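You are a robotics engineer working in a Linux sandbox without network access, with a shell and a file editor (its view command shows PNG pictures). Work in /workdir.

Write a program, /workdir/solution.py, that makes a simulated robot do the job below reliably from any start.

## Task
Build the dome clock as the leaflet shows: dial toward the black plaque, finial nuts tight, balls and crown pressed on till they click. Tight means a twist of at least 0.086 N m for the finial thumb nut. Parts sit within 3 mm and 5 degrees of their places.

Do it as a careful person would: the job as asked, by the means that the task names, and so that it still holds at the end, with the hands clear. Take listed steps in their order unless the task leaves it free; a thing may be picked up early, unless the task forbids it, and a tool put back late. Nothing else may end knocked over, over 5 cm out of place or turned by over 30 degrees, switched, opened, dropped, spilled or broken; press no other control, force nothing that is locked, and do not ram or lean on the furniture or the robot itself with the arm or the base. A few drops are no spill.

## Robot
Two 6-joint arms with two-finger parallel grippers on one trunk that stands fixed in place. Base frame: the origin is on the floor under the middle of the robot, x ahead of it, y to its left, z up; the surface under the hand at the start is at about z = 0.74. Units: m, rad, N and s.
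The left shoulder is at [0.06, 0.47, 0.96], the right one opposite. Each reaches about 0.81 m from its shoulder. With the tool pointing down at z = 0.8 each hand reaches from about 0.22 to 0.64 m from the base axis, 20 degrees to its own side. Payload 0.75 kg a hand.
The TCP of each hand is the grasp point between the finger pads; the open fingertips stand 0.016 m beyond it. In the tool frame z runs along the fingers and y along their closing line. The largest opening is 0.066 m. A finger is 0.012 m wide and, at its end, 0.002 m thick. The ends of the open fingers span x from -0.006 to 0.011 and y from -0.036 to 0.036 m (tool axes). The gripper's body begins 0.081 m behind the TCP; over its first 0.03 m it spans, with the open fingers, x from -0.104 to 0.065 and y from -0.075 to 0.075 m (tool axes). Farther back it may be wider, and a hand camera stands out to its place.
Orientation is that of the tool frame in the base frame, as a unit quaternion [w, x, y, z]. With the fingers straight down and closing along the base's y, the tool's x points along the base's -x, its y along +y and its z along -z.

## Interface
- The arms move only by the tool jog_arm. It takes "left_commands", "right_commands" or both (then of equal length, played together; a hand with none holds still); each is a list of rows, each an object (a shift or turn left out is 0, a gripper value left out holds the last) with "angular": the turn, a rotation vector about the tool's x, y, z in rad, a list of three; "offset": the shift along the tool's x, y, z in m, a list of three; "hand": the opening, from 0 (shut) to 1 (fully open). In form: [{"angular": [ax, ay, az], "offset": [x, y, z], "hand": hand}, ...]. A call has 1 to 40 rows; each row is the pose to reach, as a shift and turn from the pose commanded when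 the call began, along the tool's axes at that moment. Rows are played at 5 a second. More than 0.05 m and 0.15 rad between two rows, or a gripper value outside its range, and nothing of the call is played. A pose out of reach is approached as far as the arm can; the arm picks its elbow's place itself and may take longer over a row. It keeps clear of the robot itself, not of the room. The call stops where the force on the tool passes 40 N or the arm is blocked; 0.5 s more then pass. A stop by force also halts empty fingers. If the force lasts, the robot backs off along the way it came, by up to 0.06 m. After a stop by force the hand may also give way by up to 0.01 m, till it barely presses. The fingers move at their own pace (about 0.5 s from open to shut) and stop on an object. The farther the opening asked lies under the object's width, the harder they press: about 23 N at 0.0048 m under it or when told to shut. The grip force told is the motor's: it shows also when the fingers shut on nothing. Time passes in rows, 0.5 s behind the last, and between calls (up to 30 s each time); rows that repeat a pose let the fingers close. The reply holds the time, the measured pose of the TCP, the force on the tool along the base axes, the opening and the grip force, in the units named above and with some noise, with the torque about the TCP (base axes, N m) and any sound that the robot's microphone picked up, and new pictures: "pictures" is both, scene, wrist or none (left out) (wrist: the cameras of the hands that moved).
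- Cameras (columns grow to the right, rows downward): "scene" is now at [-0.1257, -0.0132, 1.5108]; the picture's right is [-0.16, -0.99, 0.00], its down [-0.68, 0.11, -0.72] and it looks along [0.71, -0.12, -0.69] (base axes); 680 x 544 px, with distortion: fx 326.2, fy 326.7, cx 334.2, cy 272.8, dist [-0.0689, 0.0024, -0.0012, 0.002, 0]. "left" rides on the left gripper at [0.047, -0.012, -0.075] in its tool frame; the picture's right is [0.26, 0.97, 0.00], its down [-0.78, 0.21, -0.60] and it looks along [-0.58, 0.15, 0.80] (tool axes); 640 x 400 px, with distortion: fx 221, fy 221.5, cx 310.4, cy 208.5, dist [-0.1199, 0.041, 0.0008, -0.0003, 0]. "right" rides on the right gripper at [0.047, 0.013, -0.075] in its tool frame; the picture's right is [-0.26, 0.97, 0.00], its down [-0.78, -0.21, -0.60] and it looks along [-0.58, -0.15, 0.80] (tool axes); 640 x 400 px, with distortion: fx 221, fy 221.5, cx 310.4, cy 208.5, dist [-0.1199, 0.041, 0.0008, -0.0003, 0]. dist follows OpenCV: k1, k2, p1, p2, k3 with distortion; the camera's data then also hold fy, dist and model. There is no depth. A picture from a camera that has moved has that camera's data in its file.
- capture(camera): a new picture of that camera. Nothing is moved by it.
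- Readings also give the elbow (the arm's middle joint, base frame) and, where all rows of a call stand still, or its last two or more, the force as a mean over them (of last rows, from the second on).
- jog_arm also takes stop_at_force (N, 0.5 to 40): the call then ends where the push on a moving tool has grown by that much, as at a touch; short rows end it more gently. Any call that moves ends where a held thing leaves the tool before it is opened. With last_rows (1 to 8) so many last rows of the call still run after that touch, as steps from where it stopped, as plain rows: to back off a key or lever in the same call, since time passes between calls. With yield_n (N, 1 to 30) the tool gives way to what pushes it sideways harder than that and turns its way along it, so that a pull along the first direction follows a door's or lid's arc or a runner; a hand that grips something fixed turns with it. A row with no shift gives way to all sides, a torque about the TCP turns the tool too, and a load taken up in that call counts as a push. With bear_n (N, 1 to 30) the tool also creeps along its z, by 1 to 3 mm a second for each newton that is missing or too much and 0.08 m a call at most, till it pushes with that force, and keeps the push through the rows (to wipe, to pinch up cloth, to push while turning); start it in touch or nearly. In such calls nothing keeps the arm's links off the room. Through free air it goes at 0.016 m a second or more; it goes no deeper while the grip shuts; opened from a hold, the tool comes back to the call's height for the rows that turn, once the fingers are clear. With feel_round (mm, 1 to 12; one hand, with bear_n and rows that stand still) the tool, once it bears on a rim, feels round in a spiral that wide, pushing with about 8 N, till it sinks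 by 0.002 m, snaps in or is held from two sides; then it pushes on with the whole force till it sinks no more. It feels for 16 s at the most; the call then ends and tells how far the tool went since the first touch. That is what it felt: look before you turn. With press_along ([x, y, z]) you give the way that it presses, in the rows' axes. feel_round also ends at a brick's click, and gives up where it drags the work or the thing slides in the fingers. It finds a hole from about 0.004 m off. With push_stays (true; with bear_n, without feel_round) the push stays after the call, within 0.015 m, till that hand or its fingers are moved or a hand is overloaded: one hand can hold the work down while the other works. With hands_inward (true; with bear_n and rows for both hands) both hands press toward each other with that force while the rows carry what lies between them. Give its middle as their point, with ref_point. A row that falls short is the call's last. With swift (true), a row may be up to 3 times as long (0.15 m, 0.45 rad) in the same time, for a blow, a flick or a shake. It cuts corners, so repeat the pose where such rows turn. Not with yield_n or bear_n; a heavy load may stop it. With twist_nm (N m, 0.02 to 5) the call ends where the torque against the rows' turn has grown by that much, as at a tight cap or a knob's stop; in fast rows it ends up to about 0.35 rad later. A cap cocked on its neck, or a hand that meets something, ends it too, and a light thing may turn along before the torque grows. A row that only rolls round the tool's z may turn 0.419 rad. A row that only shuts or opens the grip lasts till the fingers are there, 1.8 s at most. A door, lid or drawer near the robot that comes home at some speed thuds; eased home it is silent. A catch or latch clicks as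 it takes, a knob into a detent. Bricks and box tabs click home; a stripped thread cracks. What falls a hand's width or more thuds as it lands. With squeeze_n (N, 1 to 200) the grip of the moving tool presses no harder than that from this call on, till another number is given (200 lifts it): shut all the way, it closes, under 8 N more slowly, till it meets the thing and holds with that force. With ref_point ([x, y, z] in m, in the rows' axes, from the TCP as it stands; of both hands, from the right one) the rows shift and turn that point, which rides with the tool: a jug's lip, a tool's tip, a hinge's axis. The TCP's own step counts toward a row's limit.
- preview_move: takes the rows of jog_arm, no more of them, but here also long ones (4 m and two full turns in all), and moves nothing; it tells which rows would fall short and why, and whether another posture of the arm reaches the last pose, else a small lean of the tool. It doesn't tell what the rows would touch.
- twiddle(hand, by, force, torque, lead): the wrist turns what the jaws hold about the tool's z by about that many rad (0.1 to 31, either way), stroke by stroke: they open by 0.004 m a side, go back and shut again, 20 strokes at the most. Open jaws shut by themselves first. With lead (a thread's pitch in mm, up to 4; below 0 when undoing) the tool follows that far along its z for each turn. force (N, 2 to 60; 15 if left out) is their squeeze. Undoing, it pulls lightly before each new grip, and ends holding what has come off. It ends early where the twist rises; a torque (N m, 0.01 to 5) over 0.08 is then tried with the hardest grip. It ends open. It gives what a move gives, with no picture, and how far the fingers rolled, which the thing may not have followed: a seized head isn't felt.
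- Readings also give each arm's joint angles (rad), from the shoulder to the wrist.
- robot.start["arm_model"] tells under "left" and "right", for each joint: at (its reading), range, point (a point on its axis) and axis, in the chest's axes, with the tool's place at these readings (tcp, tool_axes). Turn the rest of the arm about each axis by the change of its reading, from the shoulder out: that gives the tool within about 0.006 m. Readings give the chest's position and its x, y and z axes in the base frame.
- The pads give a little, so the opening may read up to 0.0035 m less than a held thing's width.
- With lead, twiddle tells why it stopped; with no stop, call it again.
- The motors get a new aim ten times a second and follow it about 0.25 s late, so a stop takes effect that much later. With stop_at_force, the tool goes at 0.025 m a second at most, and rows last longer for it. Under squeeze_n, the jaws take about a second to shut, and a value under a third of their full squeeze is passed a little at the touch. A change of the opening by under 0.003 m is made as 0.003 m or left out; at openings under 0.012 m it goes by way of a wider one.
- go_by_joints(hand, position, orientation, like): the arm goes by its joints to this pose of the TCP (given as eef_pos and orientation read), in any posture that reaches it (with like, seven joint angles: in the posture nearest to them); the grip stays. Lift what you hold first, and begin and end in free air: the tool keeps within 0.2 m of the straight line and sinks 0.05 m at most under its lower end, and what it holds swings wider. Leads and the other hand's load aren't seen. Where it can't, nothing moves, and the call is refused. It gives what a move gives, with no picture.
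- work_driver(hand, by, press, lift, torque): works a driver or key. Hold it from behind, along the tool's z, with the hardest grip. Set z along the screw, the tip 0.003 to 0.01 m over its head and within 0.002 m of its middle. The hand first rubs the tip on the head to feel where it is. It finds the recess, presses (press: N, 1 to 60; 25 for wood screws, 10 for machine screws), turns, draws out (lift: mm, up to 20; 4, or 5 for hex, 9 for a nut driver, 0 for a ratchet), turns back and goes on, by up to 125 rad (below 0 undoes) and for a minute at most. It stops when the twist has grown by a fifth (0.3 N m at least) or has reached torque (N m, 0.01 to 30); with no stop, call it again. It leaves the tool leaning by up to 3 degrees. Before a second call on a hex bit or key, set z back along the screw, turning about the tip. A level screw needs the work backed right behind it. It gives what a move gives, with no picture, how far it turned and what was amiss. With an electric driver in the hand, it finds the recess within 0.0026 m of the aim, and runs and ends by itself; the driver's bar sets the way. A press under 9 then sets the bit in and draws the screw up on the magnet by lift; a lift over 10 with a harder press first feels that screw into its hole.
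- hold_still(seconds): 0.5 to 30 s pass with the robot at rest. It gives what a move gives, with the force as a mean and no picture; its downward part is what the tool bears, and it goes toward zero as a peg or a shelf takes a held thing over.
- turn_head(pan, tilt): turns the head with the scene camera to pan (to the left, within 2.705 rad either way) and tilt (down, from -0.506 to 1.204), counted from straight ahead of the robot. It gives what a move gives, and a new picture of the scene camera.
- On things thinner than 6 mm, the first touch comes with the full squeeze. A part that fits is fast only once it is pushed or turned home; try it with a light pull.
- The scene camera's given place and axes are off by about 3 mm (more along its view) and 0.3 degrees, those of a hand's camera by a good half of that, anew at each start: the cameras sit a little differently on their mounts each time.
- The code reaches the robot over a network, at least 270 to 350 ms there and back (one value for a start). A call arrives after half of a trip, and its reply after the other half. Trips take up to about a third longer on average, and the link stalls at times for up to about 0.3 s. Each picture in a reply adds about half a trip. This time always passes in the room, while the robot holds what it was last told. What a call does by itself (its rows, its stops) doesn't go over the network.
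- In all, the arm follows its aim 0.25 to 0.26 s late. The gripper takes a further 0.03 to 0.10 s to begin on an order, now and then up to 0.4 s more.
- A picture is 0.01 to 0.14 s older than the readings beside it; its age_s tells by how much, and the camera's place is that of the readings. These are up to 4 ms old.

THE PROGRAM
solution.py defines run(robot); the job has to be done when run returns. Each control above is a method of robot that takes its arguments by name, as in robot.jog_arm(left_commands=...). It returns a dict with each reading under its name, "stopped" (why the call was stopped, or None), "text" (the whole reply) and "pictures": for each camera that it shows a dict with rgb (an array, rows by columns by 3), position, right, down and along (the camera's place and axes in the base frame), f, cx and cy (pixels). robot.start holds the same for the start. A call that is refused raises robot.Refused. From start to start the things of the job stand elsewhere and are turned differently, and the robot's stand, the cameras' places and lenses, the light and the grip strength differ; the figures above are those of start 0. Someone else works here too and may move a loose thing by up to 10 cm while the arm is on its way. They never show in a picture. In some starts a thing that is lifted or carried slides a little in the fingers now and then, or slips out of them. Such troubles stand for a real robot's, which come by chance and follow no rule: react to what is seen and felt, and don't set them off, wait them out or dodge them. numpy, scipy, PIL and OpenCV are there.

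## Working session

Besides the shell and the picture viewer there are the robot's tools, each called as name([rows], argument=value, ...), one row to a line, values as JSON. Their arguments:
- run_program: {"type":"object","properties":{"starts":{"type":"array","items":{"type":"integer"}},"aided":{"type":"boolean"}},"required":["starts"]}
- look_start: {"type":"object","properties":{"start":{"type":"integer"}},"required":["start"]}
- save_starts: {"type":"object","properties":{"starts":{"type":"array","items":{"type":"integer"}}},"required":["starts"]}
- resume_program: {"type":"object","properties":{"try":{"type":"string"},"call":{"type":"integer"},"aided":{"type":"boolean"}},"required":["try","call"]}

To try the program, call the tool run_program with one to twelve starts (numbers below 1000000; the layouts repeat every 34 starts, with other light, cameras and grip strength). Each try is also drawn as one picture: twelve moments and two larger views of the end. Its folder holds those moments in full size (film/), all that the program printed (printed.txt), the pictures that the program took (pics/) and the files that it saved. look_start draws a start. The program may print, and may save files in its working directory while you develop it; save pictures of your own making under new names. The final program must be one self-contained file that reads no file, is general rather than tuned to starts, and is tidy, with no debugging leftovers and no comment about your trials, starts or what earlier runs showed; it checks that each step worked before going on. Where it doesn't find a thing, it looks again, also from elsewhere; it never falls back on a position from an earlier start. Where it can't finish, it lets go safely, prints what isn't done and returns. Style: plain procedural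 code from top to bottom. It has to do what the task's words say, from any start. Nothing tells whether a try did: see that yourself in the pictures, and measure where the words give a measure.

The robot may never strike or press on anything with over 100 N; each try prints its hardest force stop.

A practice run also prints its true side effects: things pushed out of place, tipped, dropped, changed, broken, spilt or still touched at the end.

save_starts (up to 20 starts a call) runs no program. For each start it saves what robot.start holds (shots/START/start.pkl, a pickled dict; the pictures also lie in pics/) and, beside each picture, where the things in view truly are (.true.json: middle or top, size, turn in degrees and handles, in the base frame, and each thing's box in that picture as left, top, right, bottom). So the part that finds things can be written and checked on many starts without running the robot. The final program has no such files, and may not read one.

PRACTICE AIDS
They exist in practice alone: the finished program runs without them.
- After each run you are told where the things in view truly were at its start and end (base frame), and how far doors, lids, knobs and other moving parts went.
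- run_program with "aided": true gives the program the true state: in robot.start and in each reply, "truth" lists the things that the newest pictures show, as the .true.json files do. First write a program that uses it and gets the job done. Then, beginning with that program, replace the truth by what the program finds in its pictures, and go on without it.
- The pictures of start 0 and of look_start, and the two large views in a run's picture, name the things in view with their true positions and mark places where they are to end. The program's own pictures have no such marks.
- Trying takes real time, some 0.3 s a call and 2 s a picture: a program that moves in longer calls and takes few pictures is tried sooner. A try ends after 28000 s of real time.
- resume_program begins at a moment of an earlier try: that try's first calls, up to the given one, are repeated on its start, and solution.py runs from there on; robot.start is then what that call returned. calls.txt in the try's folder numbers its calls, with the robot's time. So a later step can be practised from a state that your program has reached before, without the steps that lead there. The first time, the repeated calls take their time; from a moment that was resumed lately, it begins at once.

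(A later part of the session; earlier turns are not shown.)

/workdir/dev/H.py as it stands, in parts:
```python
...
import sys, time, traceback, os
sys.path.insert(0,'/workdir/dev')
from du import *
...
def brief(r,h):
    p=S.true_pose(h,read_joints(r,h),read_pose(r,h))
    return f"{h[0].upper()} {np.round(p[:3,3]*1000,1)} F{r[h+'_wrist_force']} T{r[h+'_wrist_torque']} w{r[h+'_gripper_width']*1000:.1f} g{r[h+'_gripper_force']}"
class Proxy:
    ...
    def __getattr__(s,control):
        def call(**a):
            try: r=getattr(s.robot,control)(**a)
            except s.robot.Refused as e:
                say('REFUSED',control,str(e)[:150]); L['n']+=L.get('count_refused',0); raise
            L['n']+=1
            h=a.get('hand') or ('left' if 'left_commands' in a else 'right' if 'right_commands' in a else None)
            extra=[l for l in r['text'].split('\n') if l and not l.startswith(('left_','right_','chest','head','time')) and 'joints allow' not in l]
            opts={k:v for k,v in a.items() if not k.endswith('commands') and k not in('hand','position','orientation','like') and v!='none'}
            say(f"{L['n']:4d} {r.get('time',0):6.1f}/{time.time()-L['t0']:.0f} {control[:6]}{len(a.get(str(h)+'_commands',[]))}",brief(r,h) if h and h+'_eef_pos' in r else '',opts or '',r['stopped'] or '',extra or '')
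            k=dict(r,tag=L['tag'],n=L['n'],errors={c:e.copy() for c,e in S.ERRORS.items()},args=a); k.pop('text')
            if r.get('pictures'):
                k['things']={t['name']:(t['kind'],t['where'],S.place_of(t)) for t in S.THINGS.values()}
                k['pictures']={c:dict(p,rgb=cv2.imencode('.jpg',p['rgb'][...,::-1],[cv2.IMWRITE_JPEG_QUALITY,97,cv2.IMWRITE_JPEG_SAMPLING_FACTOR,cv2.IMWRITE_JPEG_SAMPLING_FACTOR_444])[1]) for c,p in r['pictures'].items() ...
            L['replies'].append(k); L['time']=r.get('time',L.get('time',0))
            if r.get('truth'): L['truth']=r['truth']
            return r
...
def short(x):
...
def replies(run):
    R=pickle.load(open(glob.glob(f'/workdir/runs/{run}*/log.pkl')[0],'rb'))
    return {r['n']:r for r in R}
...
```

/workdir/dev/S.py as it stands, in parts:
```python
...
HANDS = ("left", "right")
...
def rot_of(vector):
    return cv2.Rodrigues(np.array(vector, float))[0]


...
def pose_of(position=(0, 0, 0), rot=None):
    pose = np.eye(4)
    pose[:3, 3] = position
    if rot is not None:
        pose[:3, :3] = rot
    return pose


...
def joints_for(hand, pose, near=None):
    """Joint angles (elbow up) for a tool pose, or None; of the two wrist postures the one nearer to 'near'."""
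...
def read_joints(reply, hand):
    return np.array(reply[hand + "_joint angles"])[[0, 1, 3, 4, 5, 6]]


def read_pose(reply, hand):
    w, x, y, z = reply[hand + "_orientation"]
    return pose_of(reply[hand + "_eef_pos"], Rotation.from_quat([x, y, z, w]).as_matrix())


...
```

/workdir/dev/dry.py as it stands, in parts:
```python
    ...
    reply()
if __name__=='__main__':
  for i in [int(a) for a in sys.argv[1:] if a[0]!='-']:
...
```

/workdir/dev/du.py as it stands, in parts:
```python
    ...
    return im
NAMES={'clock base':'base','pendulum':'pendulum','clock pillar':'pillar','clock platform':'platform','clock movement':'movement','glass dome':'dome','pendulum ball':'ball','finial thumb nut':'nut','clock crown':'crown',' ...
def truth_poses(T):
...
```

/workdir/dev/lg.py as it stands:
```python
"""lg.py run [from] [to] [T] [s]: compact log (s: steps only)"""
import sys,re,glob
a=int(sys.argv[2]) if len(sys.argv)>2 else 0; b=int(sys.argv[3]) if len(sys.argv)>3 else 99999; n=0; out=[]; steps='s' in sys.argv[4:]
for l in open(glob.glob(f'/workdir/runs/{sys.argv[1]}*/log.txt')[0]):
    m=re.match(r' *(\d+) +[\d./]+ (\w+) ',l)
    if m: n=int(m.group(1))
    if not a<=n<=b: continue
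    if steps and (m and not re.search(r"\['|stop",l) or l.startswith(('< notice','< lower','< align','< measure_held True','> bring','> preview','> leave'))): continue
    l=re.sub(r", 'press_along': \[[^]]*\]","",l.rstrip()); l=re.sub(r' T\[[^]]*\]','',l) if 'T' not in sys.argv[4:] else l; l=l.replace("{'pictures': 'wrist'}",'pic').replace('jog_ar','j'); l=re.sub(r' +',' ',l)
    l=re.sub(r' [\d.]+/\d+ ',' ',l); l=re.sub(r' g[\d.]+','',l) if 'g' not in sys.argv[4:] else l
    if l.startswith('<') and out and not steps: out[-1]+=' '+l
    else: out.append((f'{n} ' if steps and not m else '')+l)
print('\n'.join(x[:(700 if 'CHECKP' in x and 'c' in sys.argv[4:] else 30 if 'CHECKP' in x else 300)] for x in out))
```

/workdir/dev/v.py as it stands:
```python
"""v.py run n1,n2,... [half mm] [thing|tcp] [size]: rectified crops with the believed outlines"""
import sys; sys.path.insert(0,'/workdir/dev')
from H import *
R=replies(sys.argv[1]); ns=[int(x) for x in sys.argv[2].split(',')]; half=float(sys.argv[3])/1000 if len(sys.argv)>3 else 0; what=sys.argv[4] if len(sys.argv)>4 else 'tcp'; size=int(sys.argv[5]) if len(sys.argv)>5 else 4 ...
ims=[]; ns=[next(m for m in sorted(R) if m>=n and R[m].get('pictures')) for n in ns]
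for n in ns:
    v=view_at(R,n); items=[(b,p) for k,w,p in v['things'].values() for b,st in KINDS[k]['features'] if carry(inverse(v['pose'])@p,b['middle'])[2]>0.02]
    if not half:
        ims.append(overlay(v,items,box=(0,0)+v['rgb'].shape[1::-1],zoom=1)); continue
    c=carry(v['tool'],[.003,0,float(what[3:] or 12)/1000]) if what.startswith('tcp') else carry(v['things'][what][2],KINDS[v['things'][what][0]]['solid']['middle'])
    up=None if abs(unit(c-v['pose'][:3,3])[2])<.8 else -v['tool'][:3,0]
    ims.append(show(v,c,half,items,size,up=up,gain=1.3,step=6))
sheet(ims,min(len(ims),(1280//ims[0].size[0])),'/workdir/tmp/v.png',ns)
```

```bash
cd /workdir; cat tmp/dry_a.txt; (python dev/dry.py $(seq 2 2 32) > tmp/dry_b.txt 2>&1 &) ; python dev/lg.py 028_start116 0 999 s | cut -c1-220; wc -l runs/028_start116/calls.txt; tail -2 runs/028_start116/calls.txt | cut -c1-200;  tail -2 runs/028_start46/calls.txt | cut -c1-200
```

```text
1 ok sim 1462 cpu [7, 1, 6, 0, 1, 0, 3, 1, 0, 0, 0] downs 2 drags 1 maxc 4.7 [0.32 0.01] -108
3 ok sim 1409 cpu [0, 1, 6, 0, 1, 0, 12, 1, 0, 0, 0] downs 1 drags 0 maxc 4.5 [ 0.34 -0.01] 99
5 FAIL the movement: no hand can bring the movement to its place sim 1304 cpu [3, 0, 4, 0, 1, 0, 8] downs 3 drags 1 maxc 3.5 [ 0.38 -0.01] -75
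7 ok sim 1507 cpu [4, 1, 6, 0, 1, 0, 2, 1, 2, 0, 0] downs 3 drags 1 maxc 4.3 [0.32 0.02] -130
9 ok sim 1447 cpu [8, 2, 10, 0, 1, 0, 2, 1, 1, 0, 0] downs 2 drags 1 maxc 4.3 [ 0.3  -0.03] 151
11 ok sim 1512 cpu [7, 1, 8, 0, 1, 0, 2, 1, 0, 0, 0] downs 3 drags 1 maxc 4.2 [0.34 0.  ] -90
13 FAIL the crown: no hand can bring the crown to its place sim 1413 cpu [5, 0, 6, 0, 1, 0, 10, 1] downs 4 drags 1 maxc 3.7 [0.33 0.01] 71
15 ok sim 1564 cpu [5, 1, 7, 0, 1, 0, 13, 1, 2, 0, 0] downs 3 drags 1 maxc 3.5 [ 0.31 -0.01] -91
17 ok sim 1533 cpu [4, 0, 5, 0, 1, 0, 3, 1, 0, 0, 0] downs 3 drags 1 maxc 3.3 [0.38 0.  ] 84
19 ok sim 1630 cpu [5, 1, 7, 0, 1, 0, 17, 1, 2, 0, 0] downs 5 drags 1 maxc 3.7 [0.31 0.01] 66
21 ok sim 1496 cpu [3, 1, 8, 0, 1, 0, 11, 1, 1, 0, 0] downs 3 drags 1 maxc 3.3 [ 0.31 -0.01] 125
23 ok sim 1489 cpu [2, 0, 6, 0, 1, 0, 9, 1, 0, 0, 0] downs 2 drags 1 maxc 3.3 [ 0.33 -0.01] 107
25 FAIL the balls: no hand can bring the ball to its place sim 539 cpu [5, 0] downs 2 drags 1 maxc 1.9 [ 0.3  -0.03] 147
27 FAIL the nuts: no hand can bring the nut to its place sim 765 cpu [2, 1, 5, 0, 1, 0] downs 0 drags 1 maxc 2.3 [ 0.32 -0.01] -63
29 ok sim 1421 cpu [1, 1, 5, 0, 1, 0, 4, 1, 1, 0, 0] downs 2 drags 0 maxc 4.3 [0.32 0.02] -80
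31 ok sim 1550 cpu [6, 1, 6, 0, 1, 0, 10, 1, 0, 0, 0] downs 4 drags 1 maxc 3.6 [0.3 0. ] -86
33 ok sim 1580 cpu [3, 1, 6, 0, 1, 0, 9, 1, 1, 0, 0] downs 4 drags 1 maxc 4.3 [0.34 0.02] 50
0 ## finding the parts
22 < find_rods base:l [522. -2.3 740.2]y81.8t0.1
22 > search [9]
22 < find pillar 1:l [501.9 385.7 748. ]y-0.0t0.0; pillar 2:l [510.7 330.3 747.8]y0.0t0.0
22 < find platform:l [564.4 360.1 759.4]y98.3t0.0
22 < find movement:l [ 291.7 -215.1 740. ]y-112.0t0.0
22 < find pendulum:l [465.6 190.2 747.9]y15.0t0.0
22 < find dome:l [ 540.2 -274. 739.9]y-0.0t0.0
22 < find ball 1:l [317.3 249.5 740. ]y0.0t0.0; ball 2:l [260.5 286.8 740.1]y-0.0t0.0; ball 3:l [364.2 234.1 740.1]y0.0t0.0; ball 4:l [312.3 68.6 740.1]y0.0t0.0; nut 1:l [ 355.2 -111.7 748. ]y34.7t90.0; nut 2:l [379.7 -2
27 < find pillar 1:l [503. 385.5 747.9]y-0.0t0.0; pillar 2:l [511.8 329.9 747.7]y-0.0t0.0
30 < find movement:l [ 290.8 -214.8 740. ]y-112.5t0.0
32 < find dome:l [ 539.2 -273.5 739.7]y0.0t0.0
42 < find ball 1:l [314.8 248.7 740. ]y-0.0t0.0; ball 2:l [312.9 69. 739.9]y0.0t0.0; ball 3:l [260.9 286.4 740.1]y-0.0t0.0; ball 4:l [364.3 233.9 740.1]y-0.0t0.0; nut 1:l [379.8 -27.1 747.8]y20.4t90.0; nut 2:l [ 355.1 -1
42 CHECKPOINT 0 42 | base:l [5
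42 ## placing the base
42 > take ball 2 <l c0.7 lean0 lean0>
55 > set_down ball 2 <l c0.7 lean0 lean0>
68 > take nut 1 <r c0.8 lean0 lean0>
81 > set_down nut 1 <r c0.8 lean0 lean0>
94 > drag <l c0.7 lean30>
113 > settle_base 1.0472
125 < find_rods base:l [327.4 9.9 740.2]y86.6t0.1
125 > check_front base
127 < front_evidence -0.46
127 < check_front base:l [327.4 9.9 740.2]y-93.4t0.1
127 CHECKPOINT 1 127 | base:l 
127 ## the pendulum
127 > seat_part pendulum base [4] 0.0115 0.1000
130 > take pendulum <l c0.8 lean0 lean0>
145 < measure_held False [ 4.1 -0.2 60.1]y120.0t178.8
147 < measure_held False [ 4.1 -0.2 60.1]y120.0t178.8
149 < measure_held False [ 4.1 -0.2 60.1]y120.0t178.8
149 > let_down pendulum [327.7 10. 768.1]y-4.1t0.0 0.0115 0.0000
165 > examine pendulum 0.1396
171 < find_turn 2 [327.9 9.5 768.1]y-4.0t1.2
171 < examine [327.9 9.5 768.1]y-4.0t1.2
171 CHECKPOINT 2 171 | base:l 
171 ## the balls
171 > seat_part ball 2 pendulum [96] 0.0060 0.0750
174 > take ball 2 <l c1.5 lean30 lean30>
196 < measure_held False [10.9 0. 16.4]y17.2t149.9
196 > let_down ball 2 [311.6 28.7 785.8]y145.9t0.0 0.0060 0.0000
218 > press_on ball 2 0.0187 0
 231 j3 R [307.8 32.3 818.2] F[-1.3, -2.5, 16.5] w0.0 ['heard: snap']
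233 < press_on True
233 > examine pendulum 0.7679
240 < find_turn 2 [327.3 9.6 768.3]y-10.8t4.7
240 < examine [327.3 9.6 768.3]y-10.8t4.7
240 > examine pendulum 0.7679
244 < find_turn 2 [327.5 9.2 768.2]y-10.7t5.5
244 < examine [327.5 9.2 768.2]y-10.7t5.5
244 > seat_part ball 4 pendulum [24] 0.0060 0.0750
247 > take ball 4 <l c1.4 lean0 lean5>
264 < measure_held False [ 3.8 -0. 18. ]y135.0t179.8
268 < measure_held False [ 3.7 0.1 17.9]y135.0t179.8
268 > let_down ball 4 [340.9 -9.5 788.5]y-40.8t0.0 0.0060 0.0000
299 > press_on ball 4 0.0187 0
311 < press_on False
311 > examine pendulum 0.7679
317 < find_turn 2 [327.3 9.5 768.3]y-2.0t4.3
317 < examine [327.3 9.5 768.3]y-2.0t4.3
317 > press_on ball 4 0.0187 0
334 < press_on False
334 > examine pendulum 0.7679
340 < find_turn 2 [327.4 9. 768.4]y-2.7t5.9
340 < examine [327.4 9. 768.4]y-2.7t5.9
340 !! 340 At the balls: a ball doesn't click.
340 > stand_back
343 > take_stock
345 > search [1]
345 > press_on ball 4 0.0187 0
359 < press_on False
359 > examine pendulum 0.7679
365 < find_turn 2 [327.1 9.1 768.1]y-1.9t5.1
365 < examine [327.1 9.1 768.1]y-1.9t5.1
365 > press_on ball 4 0.0187 0
382 < press_on False
382 > examine pendulum 0.7679
388 < find_turn 2 [327.1 9.4 768.3]y-2.3t4.2
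388 < examine [327.1 9.4 768.3]y-2.3t4.2
388 !! 388 At the balls: a ball doesn't click.
388 FAILED at the balls
388 CHECKPOINT fail 388 | base
388 calls 388 sim 683 real 496
388 runs/028_start116/calls.txt
387 681.4 s go_by_joints
388 682.6 s jog_arm
470 892.6 s go_by_joints
471 893.7 s jog_arm
```

```bash
cd /workdir; python dev/lg.py 028_start116 244 312 | cut -c1-200; python dev/v.py 028_start116 245,250,258,262,266,268 45 tcp 420
```

```text
 244 j1 R [316.4 -22.4 864.7] F[-1.9, -2.7, 1.1] w65.8 pic < notice base < notice pendulum < notice pendulum < find_turn 2 [327.5 9.2 768.2]y-10.7t5.5 < examine [327.5 9.2 768.2]y-10.7t5.5
> seat_part ball 4 pendulum [24] 0.0060 0.0750
> preview <l c1.4 lean0 lean5>
 245 go_by_0 R [ 211.5 -453.8 1116. ] F[1.1, 0.0, 1.7] w65.8
 246 go_by_0 L [338.1 -12.5 859.6] F[-3.4, 5.0, 0.4] w66.0
 247 j1 L [338.2 -12.9 859.7] F[-2.9, 5.7, 1.0] w66.0 pic < notice block pendulum crown nut1 nut2
> take ball 4 <l c1.4 lean0 lean5>
 248 go_by_0 L [337.9 -13.1 909.6] F[-0.3, 0.0, -1.5] w66.0
 249 go_by_0 L [367.8 231.1 910. ] F[2.0, -3.3, -0.6] w66.0
 250 go_by_0 L [367.5 231.3 839.7] F[-0.1, -0.2, 0.8] w66.0
 251 j1 L [367.2 231.3 838.8] F[0.2, -0.4, 2.0] w66.0 pic < notice board base platform pillar1 pillar2 ball1 ball4
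 252 j2 L [365.4 232.9 837.2] F[-1.7, 1.2, 1.0] w33.0
 253 j4 L [366.7 231.1 793.3] F[0.6, -0.5, 1.7] w33.0
 254 j1 L [366.5 231.2 793.1] F[0.2, 0.0, 0.8] w33.0 pic < notice board pillar1 pillar2 ball1 ball4
 255 j3 L [367.3 231.1 770.6] F[-0.3, 0.5, 0.5] w33.0
 256 j3 L [367.5 231.3 763.3] F[0.2, -0.8, 1.6] w33.0
 257 j2 L [367. 231.8 758. ] F[0.2, 0.9, 1.8] w33.0 < lower True miss [ 0.4 -0.9 0.7]
 258 j2 L [367.1 231.6 757.8] F[1.5, -0.6, 1.8] w19.3
 259 j4 L [365.6 231.5 767.9] F[1.1, -0.7, -2.4] w19.3
 260 j6 L [365.9 231. 835.5] F[-1.0, -0.1, -2.3] w19.3
 261 j1 L [366.1 230.9 835.8] F[0.2, -0.3, -2.7] w19.3 pic < measure_held True [ 3.8 -0. 18. ]y135.0t179.8
> bring ball 4 <l c1.4 lean0 lean5> [340.8 -9.5 788.4]y-40.9t0.0
 262 go_by_0 L [365.3 231.6 879.7] F[-0.6, 0.4, -2.5] w19.3
 263 go_by_0 L [340.1 -13. 880.4] F[-4.6, 6.8, -0.6] w19.3
 264 j1 L [340.2 -13.3 880.6] F[-3.7, 6.2, -1.2] w19.3 pic < notice base pendulum nut1 nut2 < measure_held False [ 3.8 -0. 18. ]y135.0t179.8
 265 j3 L [340.7 -14.1 857. ] F[0.4, -1.0, 1.5] w19.3
 266 j1 L [340.7 -13.9 856.7] F[-0.3, -0.1, 1.7] w19.3 pic < notice base pendulum nut1 nut2 < measure_held True [ 3.7 0.1 17.9]y135.0t179.8
 267 j3 L [341. -12.9 832. ] F[0.6, -1.1, 0.3] w19.3
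 268 j1 L [341. -12.7 831.7] F[0.2, -1.5, 0.7] w19.3 pic < notice base pendulum nut1 nut2 < measure_held False [ 3.7 0.1 17.9]y135.0t179.8
> let_down ball 4 [340.9 -9.5 788.5]y-40.8t0.0 0.0060 0.0000
 269 j2 L [341.6 -13.3 822.5] F[0.4, -0.8, 0.5] w19.3
 270 j3 L [341.6 -12.9 816.8] F[-0.2, -1.5, 1.0] w19.3
 271 j2 L [340.3 -11. 813.2] F[-2.8, 3.3, 1.1] w19.3
 272 j2 L [340.1 -11.4 812.8] F[-3.5, 5.2, 0.0] w19.3
 273 j2 L [340.9 -13.2 812.6] F[-2.1, 4.3, 2.2] w19.3 < align True miss [ 0.2 -0.1 4.3]
 274 j2 L [341.3 -14. 812.2] F[-1.8, 1.8, 4.7] w19.3 < lower False miss [-0.3 0.9 -5.8]
 275 j3 L [342.5 -15. 828.9] F[-1.4, 0.7, -2.4] w19.3
 276 j2 L [342.5 -15.5 822. ] F[0.4, -0.7, 0.7] w19.3
 277 j3 L [340.9 -12.2 814.5] F[-1.6, 3.0, 1.2] w19.3
 278 j2 L [341.1 -12.1 814.4] F[-1.3, 3.1, 1.3] w19.3
 279 j2 L [341.2 -12. 814.2] F[-1.8, 3.2, 0.7] w19.3
 280 j2 L [342.6 -11.6 813.8] F[-0.3, 1.0, 0.1] w19.3
 281 j2 L [342.5 -11.3 813.7] F[-0.3, 1.1, 0.1] w19.3 < align False miss [-1. -0.9 3.1]
 282 j2 L [343.2 -12.5 812.7] F[0.7, 0.5, 1.3] w19.3
 283 j2 L [343.1 -12.6 810.9] F[1.4, -0.8, 1.1] w19.3
 284 j2 L [342.9 -12.7 809.9] F[0.7, 0.8, 3.4] w19.3
 285 j2 L [343. -12.7 809.5] F[-2.7, 3.3, 5.2] w19.3 < lower False miss [-1.5 0.6 -3.1]
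 286 j4 L [342.5 -12.6 831.5] F[0.1, -0.3, -2.7] w19.3
 287 j2 L [340.7 -14.2 824.9] F[1.4, -0.5, 0.8] w19.3
 288 j3 L [340.2 -12.7 815.3] F[1.3, 0.0, 0.8] w19.3
 289 j2 L [340.1 -12.6 814.9] F[0.8, -1.6, 0.9] w19.3
 290 j2 L [339.8 -11.8 813.8] F[-0.9, 2.2, 1.2] w19.3
 291 j2 L [339.7 -11.7 813.6] F[-0.7, 1.6, 1.5] w19.3
 292 j2 L [339.4 -11.1 813.4] F[-1.4, 2.7, -0.3] w19.3 < align False miss [ 1. -1.2 3.4]
 293 j2 L [339.5 -11.3 810.3] F[-2.0, 1.9, 0.9] w19.3
 294 j2 L [339.9 -12.4 809.1] F[0.8, -0.6, 1.6] w19.3
 295 j2 L [340.1 -12.6 808.4] F[-0.2, 1.9, 3.1] w19.3
 296 j2 L [340.3 -12.7 808.3] F[0.7, -0.1, 7.8] w19.3 < lower False miss [ 0.1 0.5 -1.9]
> leave <l c1.4 lean0 lean5>
 297 j2 L [340.4 -11.9 805.6] F[0.2, 0.1, 0.3] w28.3
 298 j4 L [342.5 -14.2 824. ] F[2.1, -3.3, -1.4] w28.3
 299 j5 L [339.7 -11.6 886.2] F[-0.3, 0.8, -2.7] w28.3
> press_on ball 4 0.0187 0
 300 j2 L [340.3 -12.1 889.3] F[-1.0, 1.3, -1.9] w0.0
 301 go_by_0 L [339.5 -11.8 872.9] F[-4.0, 6.2, -0.7] w0.0
 302 j3 L [339. -12.1 849.8] F[0.5, -2.0, 0.4] w0.0
 303 j2 L [340.4 -12.7 836. ] F[0.0, -0.5, 1.5] w0.0
 304 j3 L [340.3 -12.2 824.3] F[0.7, -2.0, 0.8] w0.0 < align True miss [-0.1 -0.2 3.8]
 305 j2 L [340.4 -12.2 821.8] F[1.2, -2.4, 1.1] w0.0
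 306 j2 L [340.4 -12.3 820.6] F[-0.2, -0.7, 2.1] w0.0
 307 j2 L [340.8 -12.6 819.4] F[0.1, -1.0, 0.6] w0.0
 308 j2 L [340.5 -12.4 817.3] F[0.2, -1.5, 1.7] w0.0 < lower True miss [-0.3 -0. 5.8]
 309 j3 L [339.3 -9.7 808.3] F[-0.8, 3.0, 1.9] w0.0
 310 j4 L [338.7 -8.7 814.5] F[0.3, -0.9, -1.9] w0.0
 311 j4 L [339.2 -10. 852.2] F[-1.2, 0.5, -2.3] w0.0 < press_on False
> examine pendulum 0.7679
 312 j2 L [340.2 -11.1 855.1] F[2.1, -4.0, -1.3] w65.8
```

View /workdir/tmp/v.png

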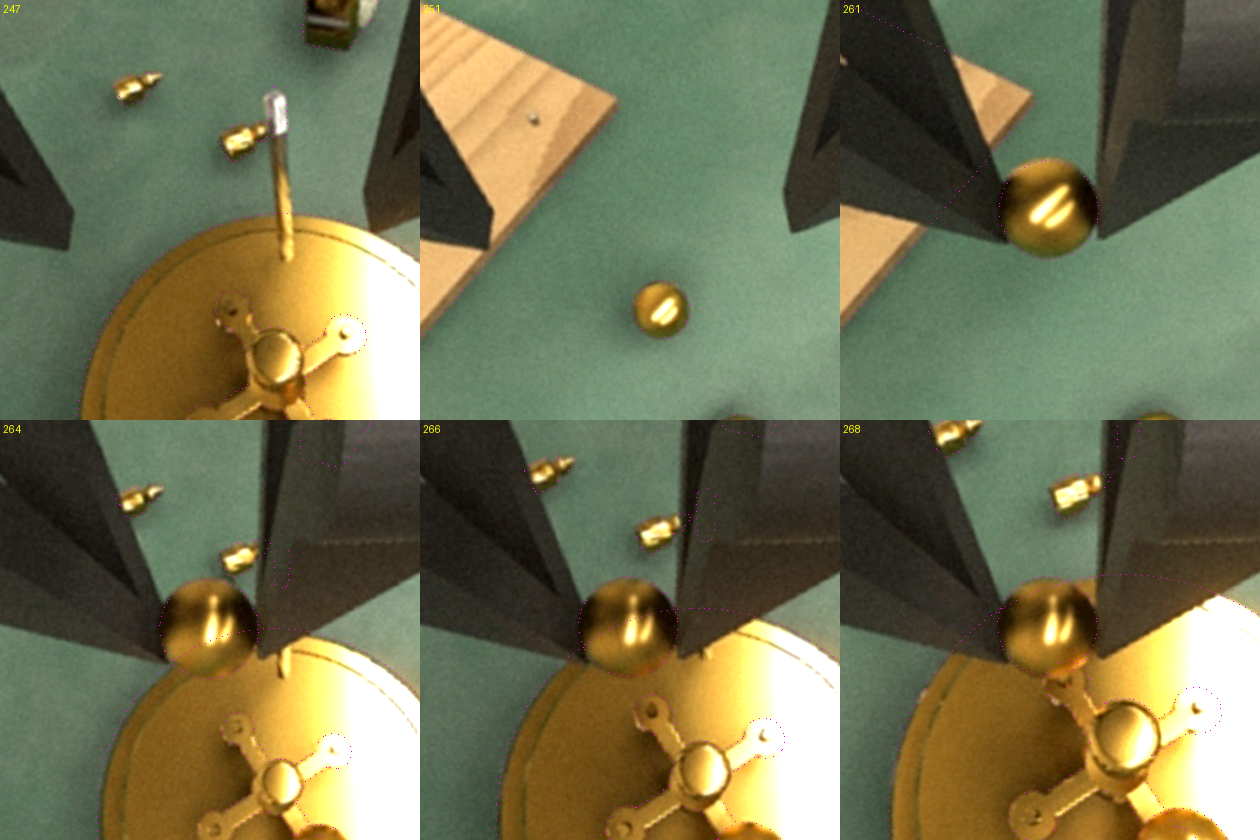

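```bash
cd /workdir; python - <<'EOF'
import sys; sys.path.insert(0,'dev')
from H import *
R=replies('028_start116')
for n in (171,233,236,240,244,247,264,266,268,313,317):
    m=next(m for m in sorted(R) if m>=n and R[m].get('truth'))
    r=R[m]; 
    print(m,[(t['name'][-4:],t['centre'],t['yaw'],t['tilt']) for t in r['truth'] if t['name'] in('pendulum','pendulum ball','clock base') and abs(t['centre'][1])<.1], short(r['things']['pendulum'][2]) if 'things' in r else '')
EOF
```

```text
171 [('base', [0.325, 0.009, 0.796], -94.0, 0), ('ulum', [0.326, 0.009, 0.8], 86.0, 0)] [327.7  10.  768.1]y-4.1t0.2
233 [('base', [0.325, 0.009, 0.796], -94.0, 0), ('ulum', [0.325, 0.012, 0.8], 80.0, 5), ('ball', [0.311, 0.032, 0.794], -22.0, 5)] 
236 [('base', [0.325, 0.009, 0.796], -94.0, 0), ('ulum', [0.325, 0.012, 0.8], 80.0, 5), ('ball', [0.311, 0.032, 0.794], -22.0, 5)] [327.9   9.5 768.1]y-4.1t0.8
240 [('base', [0.325, 0.009, 0.796], -94.0, 0), ('ulum', [0.325, 0.012, 0.8], 80.0, 5), ('ball', [0.311, 0.032, 0.794], -22.0, 5)] [327.9   9.5 768.1]y-4.1t0.8
244 [('base', [0.325, 0.009, 0.796], -94.0, 0), ('ulum', [0.325, 0.012, 0.8], 80.0, 5), ('ball', [0.311, 0.032, 0.794], -22.0, 5)] [327.3   9.6 768.3]y-10.8t4.7
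247 [('base', [0.325, 0.009, 0.796], -94.0, 0), ('ulum', [0.325, 0.012, 0.8], 80.0, 5), ('ball', [0.311, 0.032, 0.794], -22.0, 5)] [327.5   9.2 768.2]y-10.7t5.5
264 [('base', [0.325, 0.009, 0.796], -94.0, 0), ('ulum', [0.325, 0.012, 0.8], 80.0, 5), ('ball', [0.339, -0.01, 0.872], 93.0, 0), ('ball', [0.311, 0.032, 0.794], -22.0, 5)] [327.5   9.6 768.2]y-10.8t5.3
266 [('base', [0.325, 0.009, 0.796], -94.0, 0), ('ulum', [0.325, 0.012, 0.8], 80.0, 5), ('ball', [0.339, -0.011, 0.848], 93.0, 0), ('ball', [0.311, 0.032, 0.794], -22.0, 5)] [327.6   9.6 768.2]y-10.7t5.2
268 [('base', [0.325, 0.009, 0.796], -94.0, 0), ('ulum', [0.325, 0.012, 0.8], 80.0, 5), ('ball', [0.339, -0.01, 0.823], 93.0, 0), ('ball', [0.311, 0.032, 0.794], -22.0, 5)] [327.6   9.6 768.2]y-10.7t5.1
313 [('base', [0.325, 0.009, 0.796], -93.0, 0), ('ulum', [0.324, 0.01, 0.8], 88.0, 5), ('ball', [0.223, -0.062, 0.75], 147.0, 124), ('ball', [0.307, 0.028, 0.794], -14.0, 5)] 
317 [('base', [0.325, 0.009, 0.796], -93.0, 0), ('ulum', [0.324, 0.01, 0.8], 88.0, 5), ('ball', [0.223, -0.062, 0.75], 147.0, 124), ('ball', [0.307, 0.028, 0.794], -14.0, 5)] [327.6   9.7 768.3]y-10.7t5.1
```

```bash
cd /workdir; cat > dev/aims.py <<'EOF'
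"""aims.py run from to: commanded vs measured joints"""
import sys; sys.path.insert(0,'/workdir/dev')
from H import *
def aims(R):
    A={h:read_pose(R[min(R)],h) for h in HANDS}; out={}
    for n in sorted(R):
        r=R[n]; a=r.get('args',{}); h=a.get('hand') or ('left' if 'left_commands' in a else 'right' if 'right_commands' in a else None)
        if not h: continue
        if 'position' in a:
            w,x,y,z=a['orientation']; A[h]=pose_of(a['position'],Rotation.from_quat([x,y,z,w]).as_matrix())
        elif h+'_commands' in a:
            c=a[h+'_commands'][-1]; A[h]=A[h]@pose_of(c.get('offset',(0,0,0)),rot_of(c.get('angular',(0,0,0))))
        out[n]=(h,A[h].copy())
        if r['stopped']: A[h]=read_pose(r,h)
    return out
if __name__=='__main__':
    R=replies(sys.argv[1]); A=aims(R)
    for n in range(int(sys.argv[2]),int(sys.argv[3])+1):
        if n in A:
            h,aim=A[n]; r=R[n]; q=read_joints(r,h); qf=joints_for(h,read_pose(r,h),q); qc=joints_for(h,aim,q)
            print(n,h[0],'q',np.round(q*1000).astype(int),'cmd-q',np.round((qc-qf)*1000,0).astype(int) if qc is not None else None,'dpos',np.round((aim[:3,3]-read_pose(r,h)[:3,3])*1e3,1),'F',r[h+'_wrist_force'])
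EOF
python dev/aims.py 028_start116 262 296; python dev/lg.py 028_start46 0 999 s | grep -v "find_turn" | cut -c1-150 | sed -n '14,200p'
```

```text
262 l q [ 703  253 1873  -77 1009  -94] cmd-q [  6 -25 -22   0   9  -1] dpos [ 4.5 -6.7 15.6] F [-0.6, 0.4, -2.5]
263 l q [1080  850  843  -79 1449 -431] cmd-q [  4  -8 -23  -2   5  -3] dpos [ 0.8 -5.1 11.5] F [-4.6, 6.8, -0.6]
264 l q [1080  850  841  -79 1449 -431] cmd-q [  4  -9 -20  -2   4  -3] dpos [ 0.7 -4.9 11.3] F [-3.7, 6.2, -1.2]
265 l q [1080  867  890  -79 1379 -431] cmd-q [-6 -9 -4 -2  2 -4] dpos [3.8 0.4 6.4] F [0.4, -1.0, 1.5]
266 l q [1080  867  890  -79 1379 -431] cmd-q [-5 -8 -7 -2  4 -4] dpos [3.8 0.2 6.7] F [-0.3, -0.1, 1.7]
267 l q [1079  892  929  -82 1318 -433] cmd-q [-7 -8 -6  3  3 -6] dpos [ 3.9 -0.2  6.2] F [0.6, -1.1, 0.3]
268 l q [1079  892  929  -82 1318 -433] cmd-q [-6 -8 -6  0  2 -4] dpos [ 3.9 -0.4  6.5] F [0.2, -1.5, 0.7]
269 l q [1079  908  932  -82 1300 -433] cmd-q [ -6 -10  -2   3   1  -3] dpos [ 3.4 -0.2  6.2] F [0.4, -0.8, 0.5]
270 l q [1079  913  941  -82 1285 -431] cmd-q [-5 -9 -3  4  1 -3] dpos [ 2.7 -0.6  5.9] F [-0.2, -1.5, 1.0]
271 l q [1079  918  941  -80 1292 -435] cmd-q [ -4 -18   2   3 -11  -2] dpos [ 3.4 -2.8  9.5] F [-2.8, 3.3, 1.1]
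272 l q [1079  920  939  -77 1292 -436] cmd-q [ -4 -19   3   2 -19   2] dpos [ 4.3 -4.2 10. ] F [-3.5, 5.2, 0.0]
273 l q [1079  920  939  -77 1281 -436] cmd-q [ -4 -18   0   2 -15   2] dpos [ 4.4 -3.9 10.2] F [-2.1, 4.3, 2.2]
274 l q [1079  920  941  -77 1276 -436] cmd-q [ -4 -15   4   1 -18   2] dpos [ 3.9 -3.   7.1] F [-1.8, 1.8, 4.7]
275 l q [1077  895  932  -77 1299 -435] cmd-q [ -3 -42 -16   2  -1   2] dpos [ 5.8 -7.5 28.8] F [-1.4, 0.7, -2.4]
276 l q [1077  902  944  -77 1274 -433] cmd-q [ -5 -13  -1   0  -1   2] dpos [ 3.6 -0.6  7.6] F [0.4, -0.7, 0.7]
277 l q [1077  913  948  -77 1281 -433] cmd-q [ -5 -15  -3  -2  -1   5] dpos [ 4.4 -1.2  9.2] F [-1.6, 3.0, 1.2]
278 l q [1077  913  948  -77 1281 -433] cmd-q [ -5 -15  -3  -5  -3   3] dpos [ 4.7 -1.4  9.3] F [-1.3, 3.1, 1.3]
279 l q [1077  913  948  -77 1281 -433] cmd-q [ -4 -15  -4  -6  -4   4] dpos [ 5.  -1.6  9.5] F [-1.8, 3.2, 0.7]
280 l q [1077  913  948  -82 1276 -429] cmd-q [ -5 -14  -7   1   1   2] dpos [ 4.  -2.1  9.9] F [-0.3, 1.0, 0.1]
281 l q [1075  915  948  -82 1276 -429] cmd-q [ -5 -13 -10   6   2  -1] dpos [ 3.3 -2.9  9.9] F [-0.3, 1.1, 0.1]
282 l q [1075  915  949  -84 1271 -428] cmd-q [ -4 -13   0   4  -5  -2] dpos [ 2.7 -1.7  7.4] F [0.7, 0.5, 1.3]
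283 l q [1075  916  953  -84 1262 -426] cmd-q [-5 -8 -5  6  0 -4] dpos [ 2.8 -1.7  6.2] F [1.4, -0.8, 1.1]
284 l q [1075  916  956  -77 1257 -431] cmd-q [-3 -7 -5 -1 -2  0] dpos [ 3.  -1.6  5.3] F [0.7, 0.8, 3.4]
285 l q [1073  916  958  -77 1257 -433] cmd-q [-3 -4 -4 -1 -5  3] dpos [ 2.9 -1.7  3.7] F [-2.7, 3.3, 5.2]
286 l q [1075  894  927  -79 1316 -433] cmd-q [  6 -42 -13  -1  -5   3] dpos [ 1.9 -9.8 27.8] F [0.1, -0.3, -2.7]
287 l q [1079  895  946  -79 1286 -431] cmd-q [  2 -11  -3   2  -2   2] dpos [-0.3 -3.2  6.8] F [1.4, -0.5, 0.8]
288 l q [1080  901  970  -79 1257 -431] cmd-q [ 2 -6 -9  1  7  1] dpos [-0.3 -2.5  6. ] F [1.3, 0.0, 0.8]
289 l q [1080  901  970  -79 1257 -431] cmd-q [ 2 -8 -7 -1  6  2] dpos [-0.1 -2.2  6.4] F [0.8, -1.6, 0.9]
290 l q [1080  902  970  -82 1260 -431] cmd-q [  2 -10  -6   0   4   4] dpos [ 0.3 -2.7  7.6] F [-0.9, 2.2, 1.2]
291 l q [1080  902  970  -82 1260 -431] cmd-q [  2 -10  -7  -1   3   4] dpos [ 0.8 -3.1  7.8] F [-0.7, 1.6, 1.5]
292 l q [1080  902  970  -82 1262 -431] cmd-q [  2 -11  -6  -2  -5   4] dpos [ 1.5 -4.   8. ] F [-1.4, 2.7, -0.3]
293 l q [1080  909  970  -82 1257 -431] cmd-q [  2 -11  -5  -4  -6   5] dpos [ 1.5 -3.9  7.6] F [-2.0, 1.9, 0.9]
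294 l q [1080  909  972  -82 1248 -431] cmd-q [ 1 -9 -3 -1 -4  3] dpos [ 1.1 -2.8  5.8] F [0.8, -0.6, 1.6]
295 l q [1080  911  972  -82 1246 -431] cmd-q [ 2 -6 -4 -3 -3  4] dpos [ 0.9 -2.6  4.5] F [-0.2, 1.9, 3.1]
296 l q [1080  911  974  -82 1244 -431] cmd-q [ 1 -4  0 -1 -9  2] dpos [ 0.8 -2.5  2.6] F [0.7, -0.1, 7.8]
36 < find dome:l [ 639.7 -271. 739.9]y-0.0t0.0
50 < find ball 1:l [435.2 473.4 740.1]y-0.0t0.0; ball 2:l [351.9 462.5 740.1]y0.0t0.0; ball 3:l [572. 275.1 740.1]y-0.0t0.0; ball 4:l [264. 38.5 739.7
50 CHECKPOINT 0 50 | base:l [3
50 ## placing the base
50 > drag <l c0.4 lean0>
 63 j16 L [361.8 -1.6 788.6] F[1.5, -2.9, -0.5] w0.0 stopped in row 13 (left hand): the held thing left the tool; the commanded pose is now the measur
67 > settle_base 1.0472
79 < find_rods base:l [386.5 20.3 740.9]y-21.7t0.0
79 > drag <l c0.4 lean0>
 92 j13 L [354.3 -3.5 785.1] F[-1.1, 1.9, 0.6] w0.0 stopped in row 13 (left hand): the held thing left the tool; the commanded pose is now the measure
96 > settle_base 1.0472
108 < find_rods base:l [380.9 14.8 740.9]y-26.8t0.1
108 > drag <l c0.4 lean0>
125 > settle_base 1.0472
137 < find_rods base:l [373.3 8.2 740.5]y-36.5t0.1
137 > drag <l c0.4 lean0>
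153 > settle_base 1.0472
165 < find_rods base:l [372.8 8. 740.3]y-40.9t0.0
165 > check_front base
168 < front_evidence -0.80
168 < check_front base:l [372.8 8. 740.2]y139.1t0.0
168 CHECKPOINT 1 168 | base:l 
168 ## the pendulum
168 > seat_part pendulum base [4] 0.0115 0.1000
171 > take pendulum <l c0.9 lean15 lean15>
185 < measure_held False [19.3 0.3 58.5]y164.7t164.4
187 < measure_held False [19.3 0.3 58.5]y164.7t164.4
189 < measure_held False [19.3 0.3 58.5]y164.7t164.4
189 > let_down pendulum [372.7 8. 768. ]y-41.1t0.0 0.0115 0.0000
204 > examine pendulum 0.1396
210 < examine [372.7 7.5 767.9]y-42.1t0.1
210 CHECKPOINT 2 210 | base:l 
210 ## the balls
210 > seat_part ball 4 pendulum [96] 0.0060 0.0750
214 > take ball 4 <r c1.6 lean15 lean15>
233 < measure_held False [ 5.6 0.6 18.4]y-119.2t165.2
235 < measure_held False [ 5.6 0.6 18.4]y-119.2t165.2
235 > let_down ball 4 [374. -17.5 786.1]y-12.0t0.0 0.0060 0.0000
249 > press_on ball 4 0.0187 0
 262 j3 R [375.8 -24.1 818.4] F[-2.5, -5.4, 18.2] w0.0 ['heard: snap']
264 < press_on True
264 > examine pendulum 0.7679
269 < examine [372.8 8.4 768.1]y-35.6t4.4
269 > examine pendulum 0.7679
273 < examine [372.8 8.9 768.4]y-35.5t5.5
273 > seat_part ball 3 pendulum [24] 0.0060 0.0750
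275 > take ball 3 <l c1.8 lean30 lean26>
287 REFUSED go_by_joints it found no way there; nothing moved
290 < measure_held False [-2.6 0.1 20.3]y49.1t150.0
292 < measure_held False [-2.6 0.1 20.3]y49.1t150.0
294 < measure_held False [-2.6 0.1 20.3]y49.1t150.0
294 > let_down ball 3 [369. 31.7 789. ]y-170.7t0.0 0.0060 0.0000
308 > press_on ball 3 0.0187 0
 320 j3 L [372.9 38.2 819.1] F[-1.7, 4.7, 15.3] w0.0 ['heard: snap']
322 < press_on True
322 > examine pendulum 0.7679
329 < examine [373.2 7.7 768.7]y-41.5t0.6
329 > examine pendulum 0.7679
334 < examine [372.9 7.5 768.5]y-40.3t0.8
334 > seat_part ball 2 pendulum [48] 0.0060 0.0750
337 > take ball 2 <l c1.6 lean30 lean30>
355 < measure_held False [-0.2 0.1 17.6]y-162.8t150.2
357 < measure_held False [-0.2 0.1 17.6]y-162.8t150.2
359 < measure_held False [-0.2 0.1 17.6]y-162.8t150.2
359 > let_down ball 2 [347.8 5.5 786.1]y-160.4t0.0 0.0060 0.0000
371 > press_on ball 2 0.0187 0
 388 j3 L [341.9 1.1 818.7] F[0.2, -0.9, 16.5] w0.0 ['heard: snap']
390 < press_on True
390 > examine pendulum 0.7679
397 < examine [372.7 7.9 768.6]y-32.3t4.0
397 > examine pendulum 0.7679
405 < examine [372.7 8. 768.6]y-32.5t3.6
405 > seat_part ball 1 pendulum [24] 0.0060 0.0750
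407 > take ball 1 <l c1.6 lean15 lean12>
425 < measure_held False [ 4.1 0. 19.4]y164.5t165.2
427 < measure_held False [ 4.1 0. 19.4]y164.5t165.2
429 < measure_held False [ 4.1 0. 19.4]y164.5t165.2
429 > let_down ball 1 [395.9 13.4 788.5]y57.5t0.0 0.0060 0.0000
443 > press_on ball 1 0.0187 0
 458 j3 L [402.8 16. 818.5] F[-0.6, 3.0, 17.0] w0.0 ['heard: snap']
460 < press_on True
460 > examine pendulum 0.7679
466 < examine [372.5 7.9 768.4]y-37.4t1.1
466 > examine pendulum 0.7679
471 < examine [372.7 7.8 768.2]y-37.0t0.7
471 CHECKPOINT 3 471 | base:l 
471 calls 471 sim 894 real 644
```

```bash
cd /workdir; cat tmp/ik.py | head -40; cat tmp/dry_b.txt; python dev/lg.py 028_start46 50 67 T g| cut -c1-200;  python dev/lg.py 028_start46 108 153 T g| cut -c1-160 | grep -v pic
```

```text
import sys; sys.path.insert(0,'/workdir/dev')
from X import *
R=replies(sys.argv[1]); h=sys.argv[2]; aim=None; a,b=int(sys.argv[3]),int(sys.argv[4])
for n in sorted(R):
    r=R[n]; A=r.get('args',{})
    if A.get('hand')==h and 'position' in A:
        w,x,y,z=A['orientation']; aim=pose_of(A['position'],Rotation.from_quat([x,y,z,w]).as_matrix()); k=0
    elif h+'_commands' in A and aim is not None:
        c=A[h+'_commands'][-1]; k=len(A[h+'_commands']); aim=aim@pose_of(c.get('offset',[0,0,0]),rot_of(c.get('angular',[0,0,0])))
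    else: continue
    if r['stopped']: aim=read_pose(r,h)
    q0=read_joints(r,h); T=read_pose(r,h)
    # fine joints: position smooth
    qc=joints_for(h,aim,q0); q=joints_for(h,T,q0)
    _,o,ax=links(h,q); J=np.r_[np.cross(ax,T[:3,3]-o).T,ax.T]; tau=J.T@np.r_[r[h+'_wrist_force'],r[h+'_wrist_torque']]
    if a<=n<=b: print(n,k,'lead',np.round((qc-q0)*1e3).astype(int),'q',np.round(q0*1e3).astype(int),'tau',np.round(-tau,2))
2 ok sim 1676 cpu [5, 0, 5, 0, 1, 0, 8, 1, 0, 0, 0] downs 6 drags 1 maxc 3.1 [0.39 0.  ] 86
4 FAIL the balls: no hand can bring the ball to its place sim 423 cpu [4, 0] downs 1 drags 1 maxc 1.8 [ 0.31 -0.01] 116
6 ok sim 1554 cpu [5, 0, 5, 0, 1, 0, 7, 1, 0, 0, 0] downs 4 drags 1 maxc 3.2 [0.34 0.  ] 88
8 ok sim 1547 cpu [3, 1, 5, 0, 1, 0, 6, 1, 2, 0, 0] downs 3 drags 1 maxc 4.6 [ 0.31 -0.01] -56
 50 j1 R [238.7 -40.5 836.4] F[2.2, 3.7, -1.2] T[-0.06, 0.02, 0.03] w66.0 g0.0 pic < notice board base pillar1 pillar2 pendulum crown nut2 ball2 ball4 < notice crown nut1 nut2 ball1 ball2 ball3 ball4 
CHECKPOINT 0 50 | base:l [397.
## placing the base
> drag <l c0.4 lean0>
 51 go_by_0 R [ 216.2 -457.9 1115.6] F[1.0, 0.3, 0.2] T[0.02, -0.03, 0.01] w66.0 g0.0
 52 go_by_0 L [396.4 23.9 865.5] F[-4.4, 5.8, 0.8] T[0.05, -0.02, 0.04] w66.0 g0.0
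 53 j1 L [397. 22.9 865.1] F[-4.6, 5.5, -0.8] T[0.0, -0.09, 0.04] w66.0 g0.1 pic < notice base block crown nut2 ball4
 54 j2 L [397.5 22.1 865.1] F[-4.5, 6.6, -1.2] T[-0.08, -0.02, 0.01] w30.0 g0.2
 55 j4 L [397.2 23.8 821.4] F[0.4, 0.2, 0.9] T[0.04, 0.06, -0.01] w30.0 g0.0
 56 j1 L [397.2 24. 821.1] F[0.9, 0.8, 1.2] T[0.04, 0.02, -0.04] w30.0 g0.0 pic < notice base crown ball4
 57 j3 L [398.4 22.7 799.1] F[0.8, -0.5, 1.7] T[0.04, 0.07, 0.02] w30.0 g0.1
 58 j3 L [397.9 23.6 791. ] F[0.7, -1.3, 1.6] T[0.04, 0.06, 0.03] w30.0 g0.1
 59 j2 L [397.5 24.4 784.4] F[-1.6, 1.5, 0.5] T[0.01, 0.05, -0.01] w30.0 g0.0 < lower True miss [ 0.8 -1. 1.4]
 60 j2 L [397.9 24.4 784.3] F[0.5, -1.7, 4.8] T[0.12, -0.06, 0.05] w17.2 g27.3
 61 j15 L [389.5 19.3 784.4] F[2.9, -0.5, -1.6] T[-0.02, 0.08, 0.14] w17.8 g28.4
 62 j16 L [381.5 16. 784.3] F[5.5, -2.3, 1.6] T[0.18, -0.01, 0.3] w17.2 g28.5
 63 j16 L [361.8 -1.6 788.6] F[1.5, -2.9, -0.5] T[0.06, 0.02, -0.01] w0.0 g22.2 stopped in row 13 (left hand): the held thing left the tool; the commanded pose is now the measured one ['stopped in row
 64 j2 L [361.6 -1.2 788.8] F[0.3, -0.3, -2.1] T[0.04, 0.0, 0.0] w0.0 g21.5
 65 j2 L [361.8 -1.7 789.8] F[0.3, -0.7, -2.3] T[-0.02, -0.03, 0.04] w30.0 g0.1
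 66 j4 L [363.4 -4.9 812.9] F[0.5, -0.2, -2.2] T[-0.08, 0.03, 0.02] w30.0 g0.0
 67 j5 L [363.2 -3.6 881. ] F[0.6, -0.4, -2.1] T[-0.07, 0.01, -0.02] w30.0 g0.1
> settle_base 1.0472
> drag <l c0.4 lean0>
 109 go_by_0 R [ 216.5 -458.3 1116.5] F[1.0, 1.6, 1.2] T[0.01, -0.03, -0.06] w66.0 g0.0
 110 go_by_0 L [378.8 10.4 864.9] F[-4.0, 5.6, 0.4] T[0.05, 0.04, 0.04] w66.0 g0.1
 112 j2 L [379.2 9.4 865.2] F[-2.7, 3.5, 0.5] T[0.04, 0.06, 0.09] w30.0 g0.1
 113 j4 L [379. 10. 821.1] F[0.0, -0.8, 0.5] T[0.1, 0.02, 0.06] w30.0 g0.1
 115 j3 L [379.7 10.9 798. ] F[-1.3, 0.9, 1.2] T[0.01, -0.03, 0.08] w30.0 g0.1
 116 j3 L [378.8 12.3 789.7] F[-2.2, 3.8, 1.0] T[0.04, -0.01, 0.06] w30.0 g0.1
 117 j2 L [379.7 11.8 784.2] F[-4.4, 6.1, 2.3] T[0.04, 0.03, -0.05] w30.0 g0.1 < lower True miss [ 0.2 -1.7 1.6]
 118 j2 L [380.1 11.3 784.1] F[-3.0, 3.4, 3.7] T[0.09, 0.0, 0.01] w17.2 g27.6
 119 j12 L [378. 9.8 784.2] F[4.3, -3.0, 0.1] T[0.15, 0.07, 0.16] w17.8 g27.9
 120 j13 L [373.6 8.3 784.1] F[3.3, 0.1, -4.0] T[0.02, 0.04, 0.22] w17.2 g27.9
 121 j13 L [362.5 3.4 784.2] F[-0.6, 4.0, -3.2] T[-0.11, 0.0, 0.15] w12.9 g27.9
 122 j2 L [362.4 3.4 784.2] F[-1.8, 0.6, 0.4] T[0.01, -0.02, 0.0] w12.5 g27.5
 123 j2 L [359.3 -1.3 785. ] F[1.7, -4.1, 0.8] T[0.25, 0.02, 0.01] w29.7 g0.0
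 124 j4 L [359.1 -1.4 795.1] F[0.2, -1.6, -2.8] T[0.03, -0.03, 0.01] w30.0 g0.0
 125 j6 L [359.7 -1.9 864. ] F[-0.3, 0.8, -1.3] T[-0.05, -0.01, 0.04] w30.0 g0.2
> settle_base 1.0472
 126 j2 L [360.4 -2.7 867. ] F[1.2, -2.6, -0.9] T[0.05, -0.04, 0.03] w66.0 g0.0
 127 go_by_0 L [387.2 21.2 912.9] F[1.8, -1.8, -1.4] T[-0.02, -0.11, -0.05] w66.0 g0.1
 129 go_by_0 L [304.3 -17.7 896.1] F[1.3, -7.3, -0.8] T[0.03, 0.11, 0.0] w66.0 g0.0
 131 go_by_0 L [ 216.3 455.6 1115.7] F[0.5, -1.7, 1.7] T[-0.02, -0.06, 0.1] w66.0 g0.1
 132 go_by_0 R [411.2 -76.5 875.1] F[-3.7, -2.9, 0.6] T[-0.09, 0.02, -0.01] w66.0 g0.0
 134 go_by_0 R [411.6 -76.6 995.5] F[0.4, -0.5, -1.6] T[0.04, -0.02, 0.06] w66.0 g0.0
 135 go_by_0 R [278.4 35.7 994.4] F[-0.4, -7.7, -1.0] T[0.01, 0.06, 0.08] w66.0 g0.1
 136 go_by_0 R [279.3 35.6 875.3] F[0.2, 1.1, 0.4] T[-0.04, -0.04, 0.05] w66.0 g0.0
> drag <l c0.4 lean0>
 138 go_by_0 R [ 216.6 -458.3 1116.4] F[1.1, 0.5, 1.7] T[0.0, -0.02, -0.03] w66.0 g0.0
 139 go_by_0 L [369.8 3.4 864.7] F[-3.9, 5.3, -0.3] T[0.08, 0.07, 0.06] w66.0 g0.1
 141 j2 L [369.7 2.4 864.8] F[-3.8, 4.5, 0.5] T[0.02, -0.07, 0.08] w30.0 g0.0
 142 j4 L [370.5 2. 820.7] F[0.6, -1.2, 1.4] T[0.04, 0.06, 0.0] w30.0 g0.2
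 144 j3 L [370.5 4.2 796.9] F[-0.9, -0.8, 1.4] T[0.04, 0.01, 0.01] w30.0 g0.0
 145 j2 L [370.5 5.7 788.6] F[-2.7, 3.7, 1.6] T[0.05, 0.02, 0.08] w30.0 g0.1
 146 j2 L [372.2 3.9 784. ] F[-0.6, -0.8, 1.2] T[0.04, 0.03, 0.02] w30.0 g0.0 < lower True miss [-0.6 -0.1 1.5]
 147 j2 L [371.9 4.1 783.9] F[-2.0, 1.1, 5.0] T[-0.05, -0.22, 0.11] w17.2 g27.8
 148 j14 L [369.8 5. 784.1] F[1.5, 0.0, -6.9] T[-0.05, -0.04, 0.16] w17.8 g27.9
 149 j14 L [365.2 4.7 784.4] F[2.5, -0.2, -5.0] T[-0.14, 0.08, 0.17] w17.5 g28.2
 150 j2 L [365.2 4.5 784.3] F[-0.1, -1.0, 0.4] T[0.06, 0.01, 0.04] w17.2 g27.4
 151 j2 L [365.6 3.5 784.2] F[1.1, -1.6, 0.0] T[-0.02, -0.03, -0.04] w30.4 g0.0
 152 j4 L [365.4 3.8 795.6] F[-0.8, -0.3, -1.9] T[-0.03, -0.04, 0.02] w30.4 g0.0
 153 j6 L [365.6 4.4 863. ] F[0.2, -1.0, -1.5] T[-0.04, -0.03, 0.0] w30.4 g0.2
> settle_base 1.0472
```

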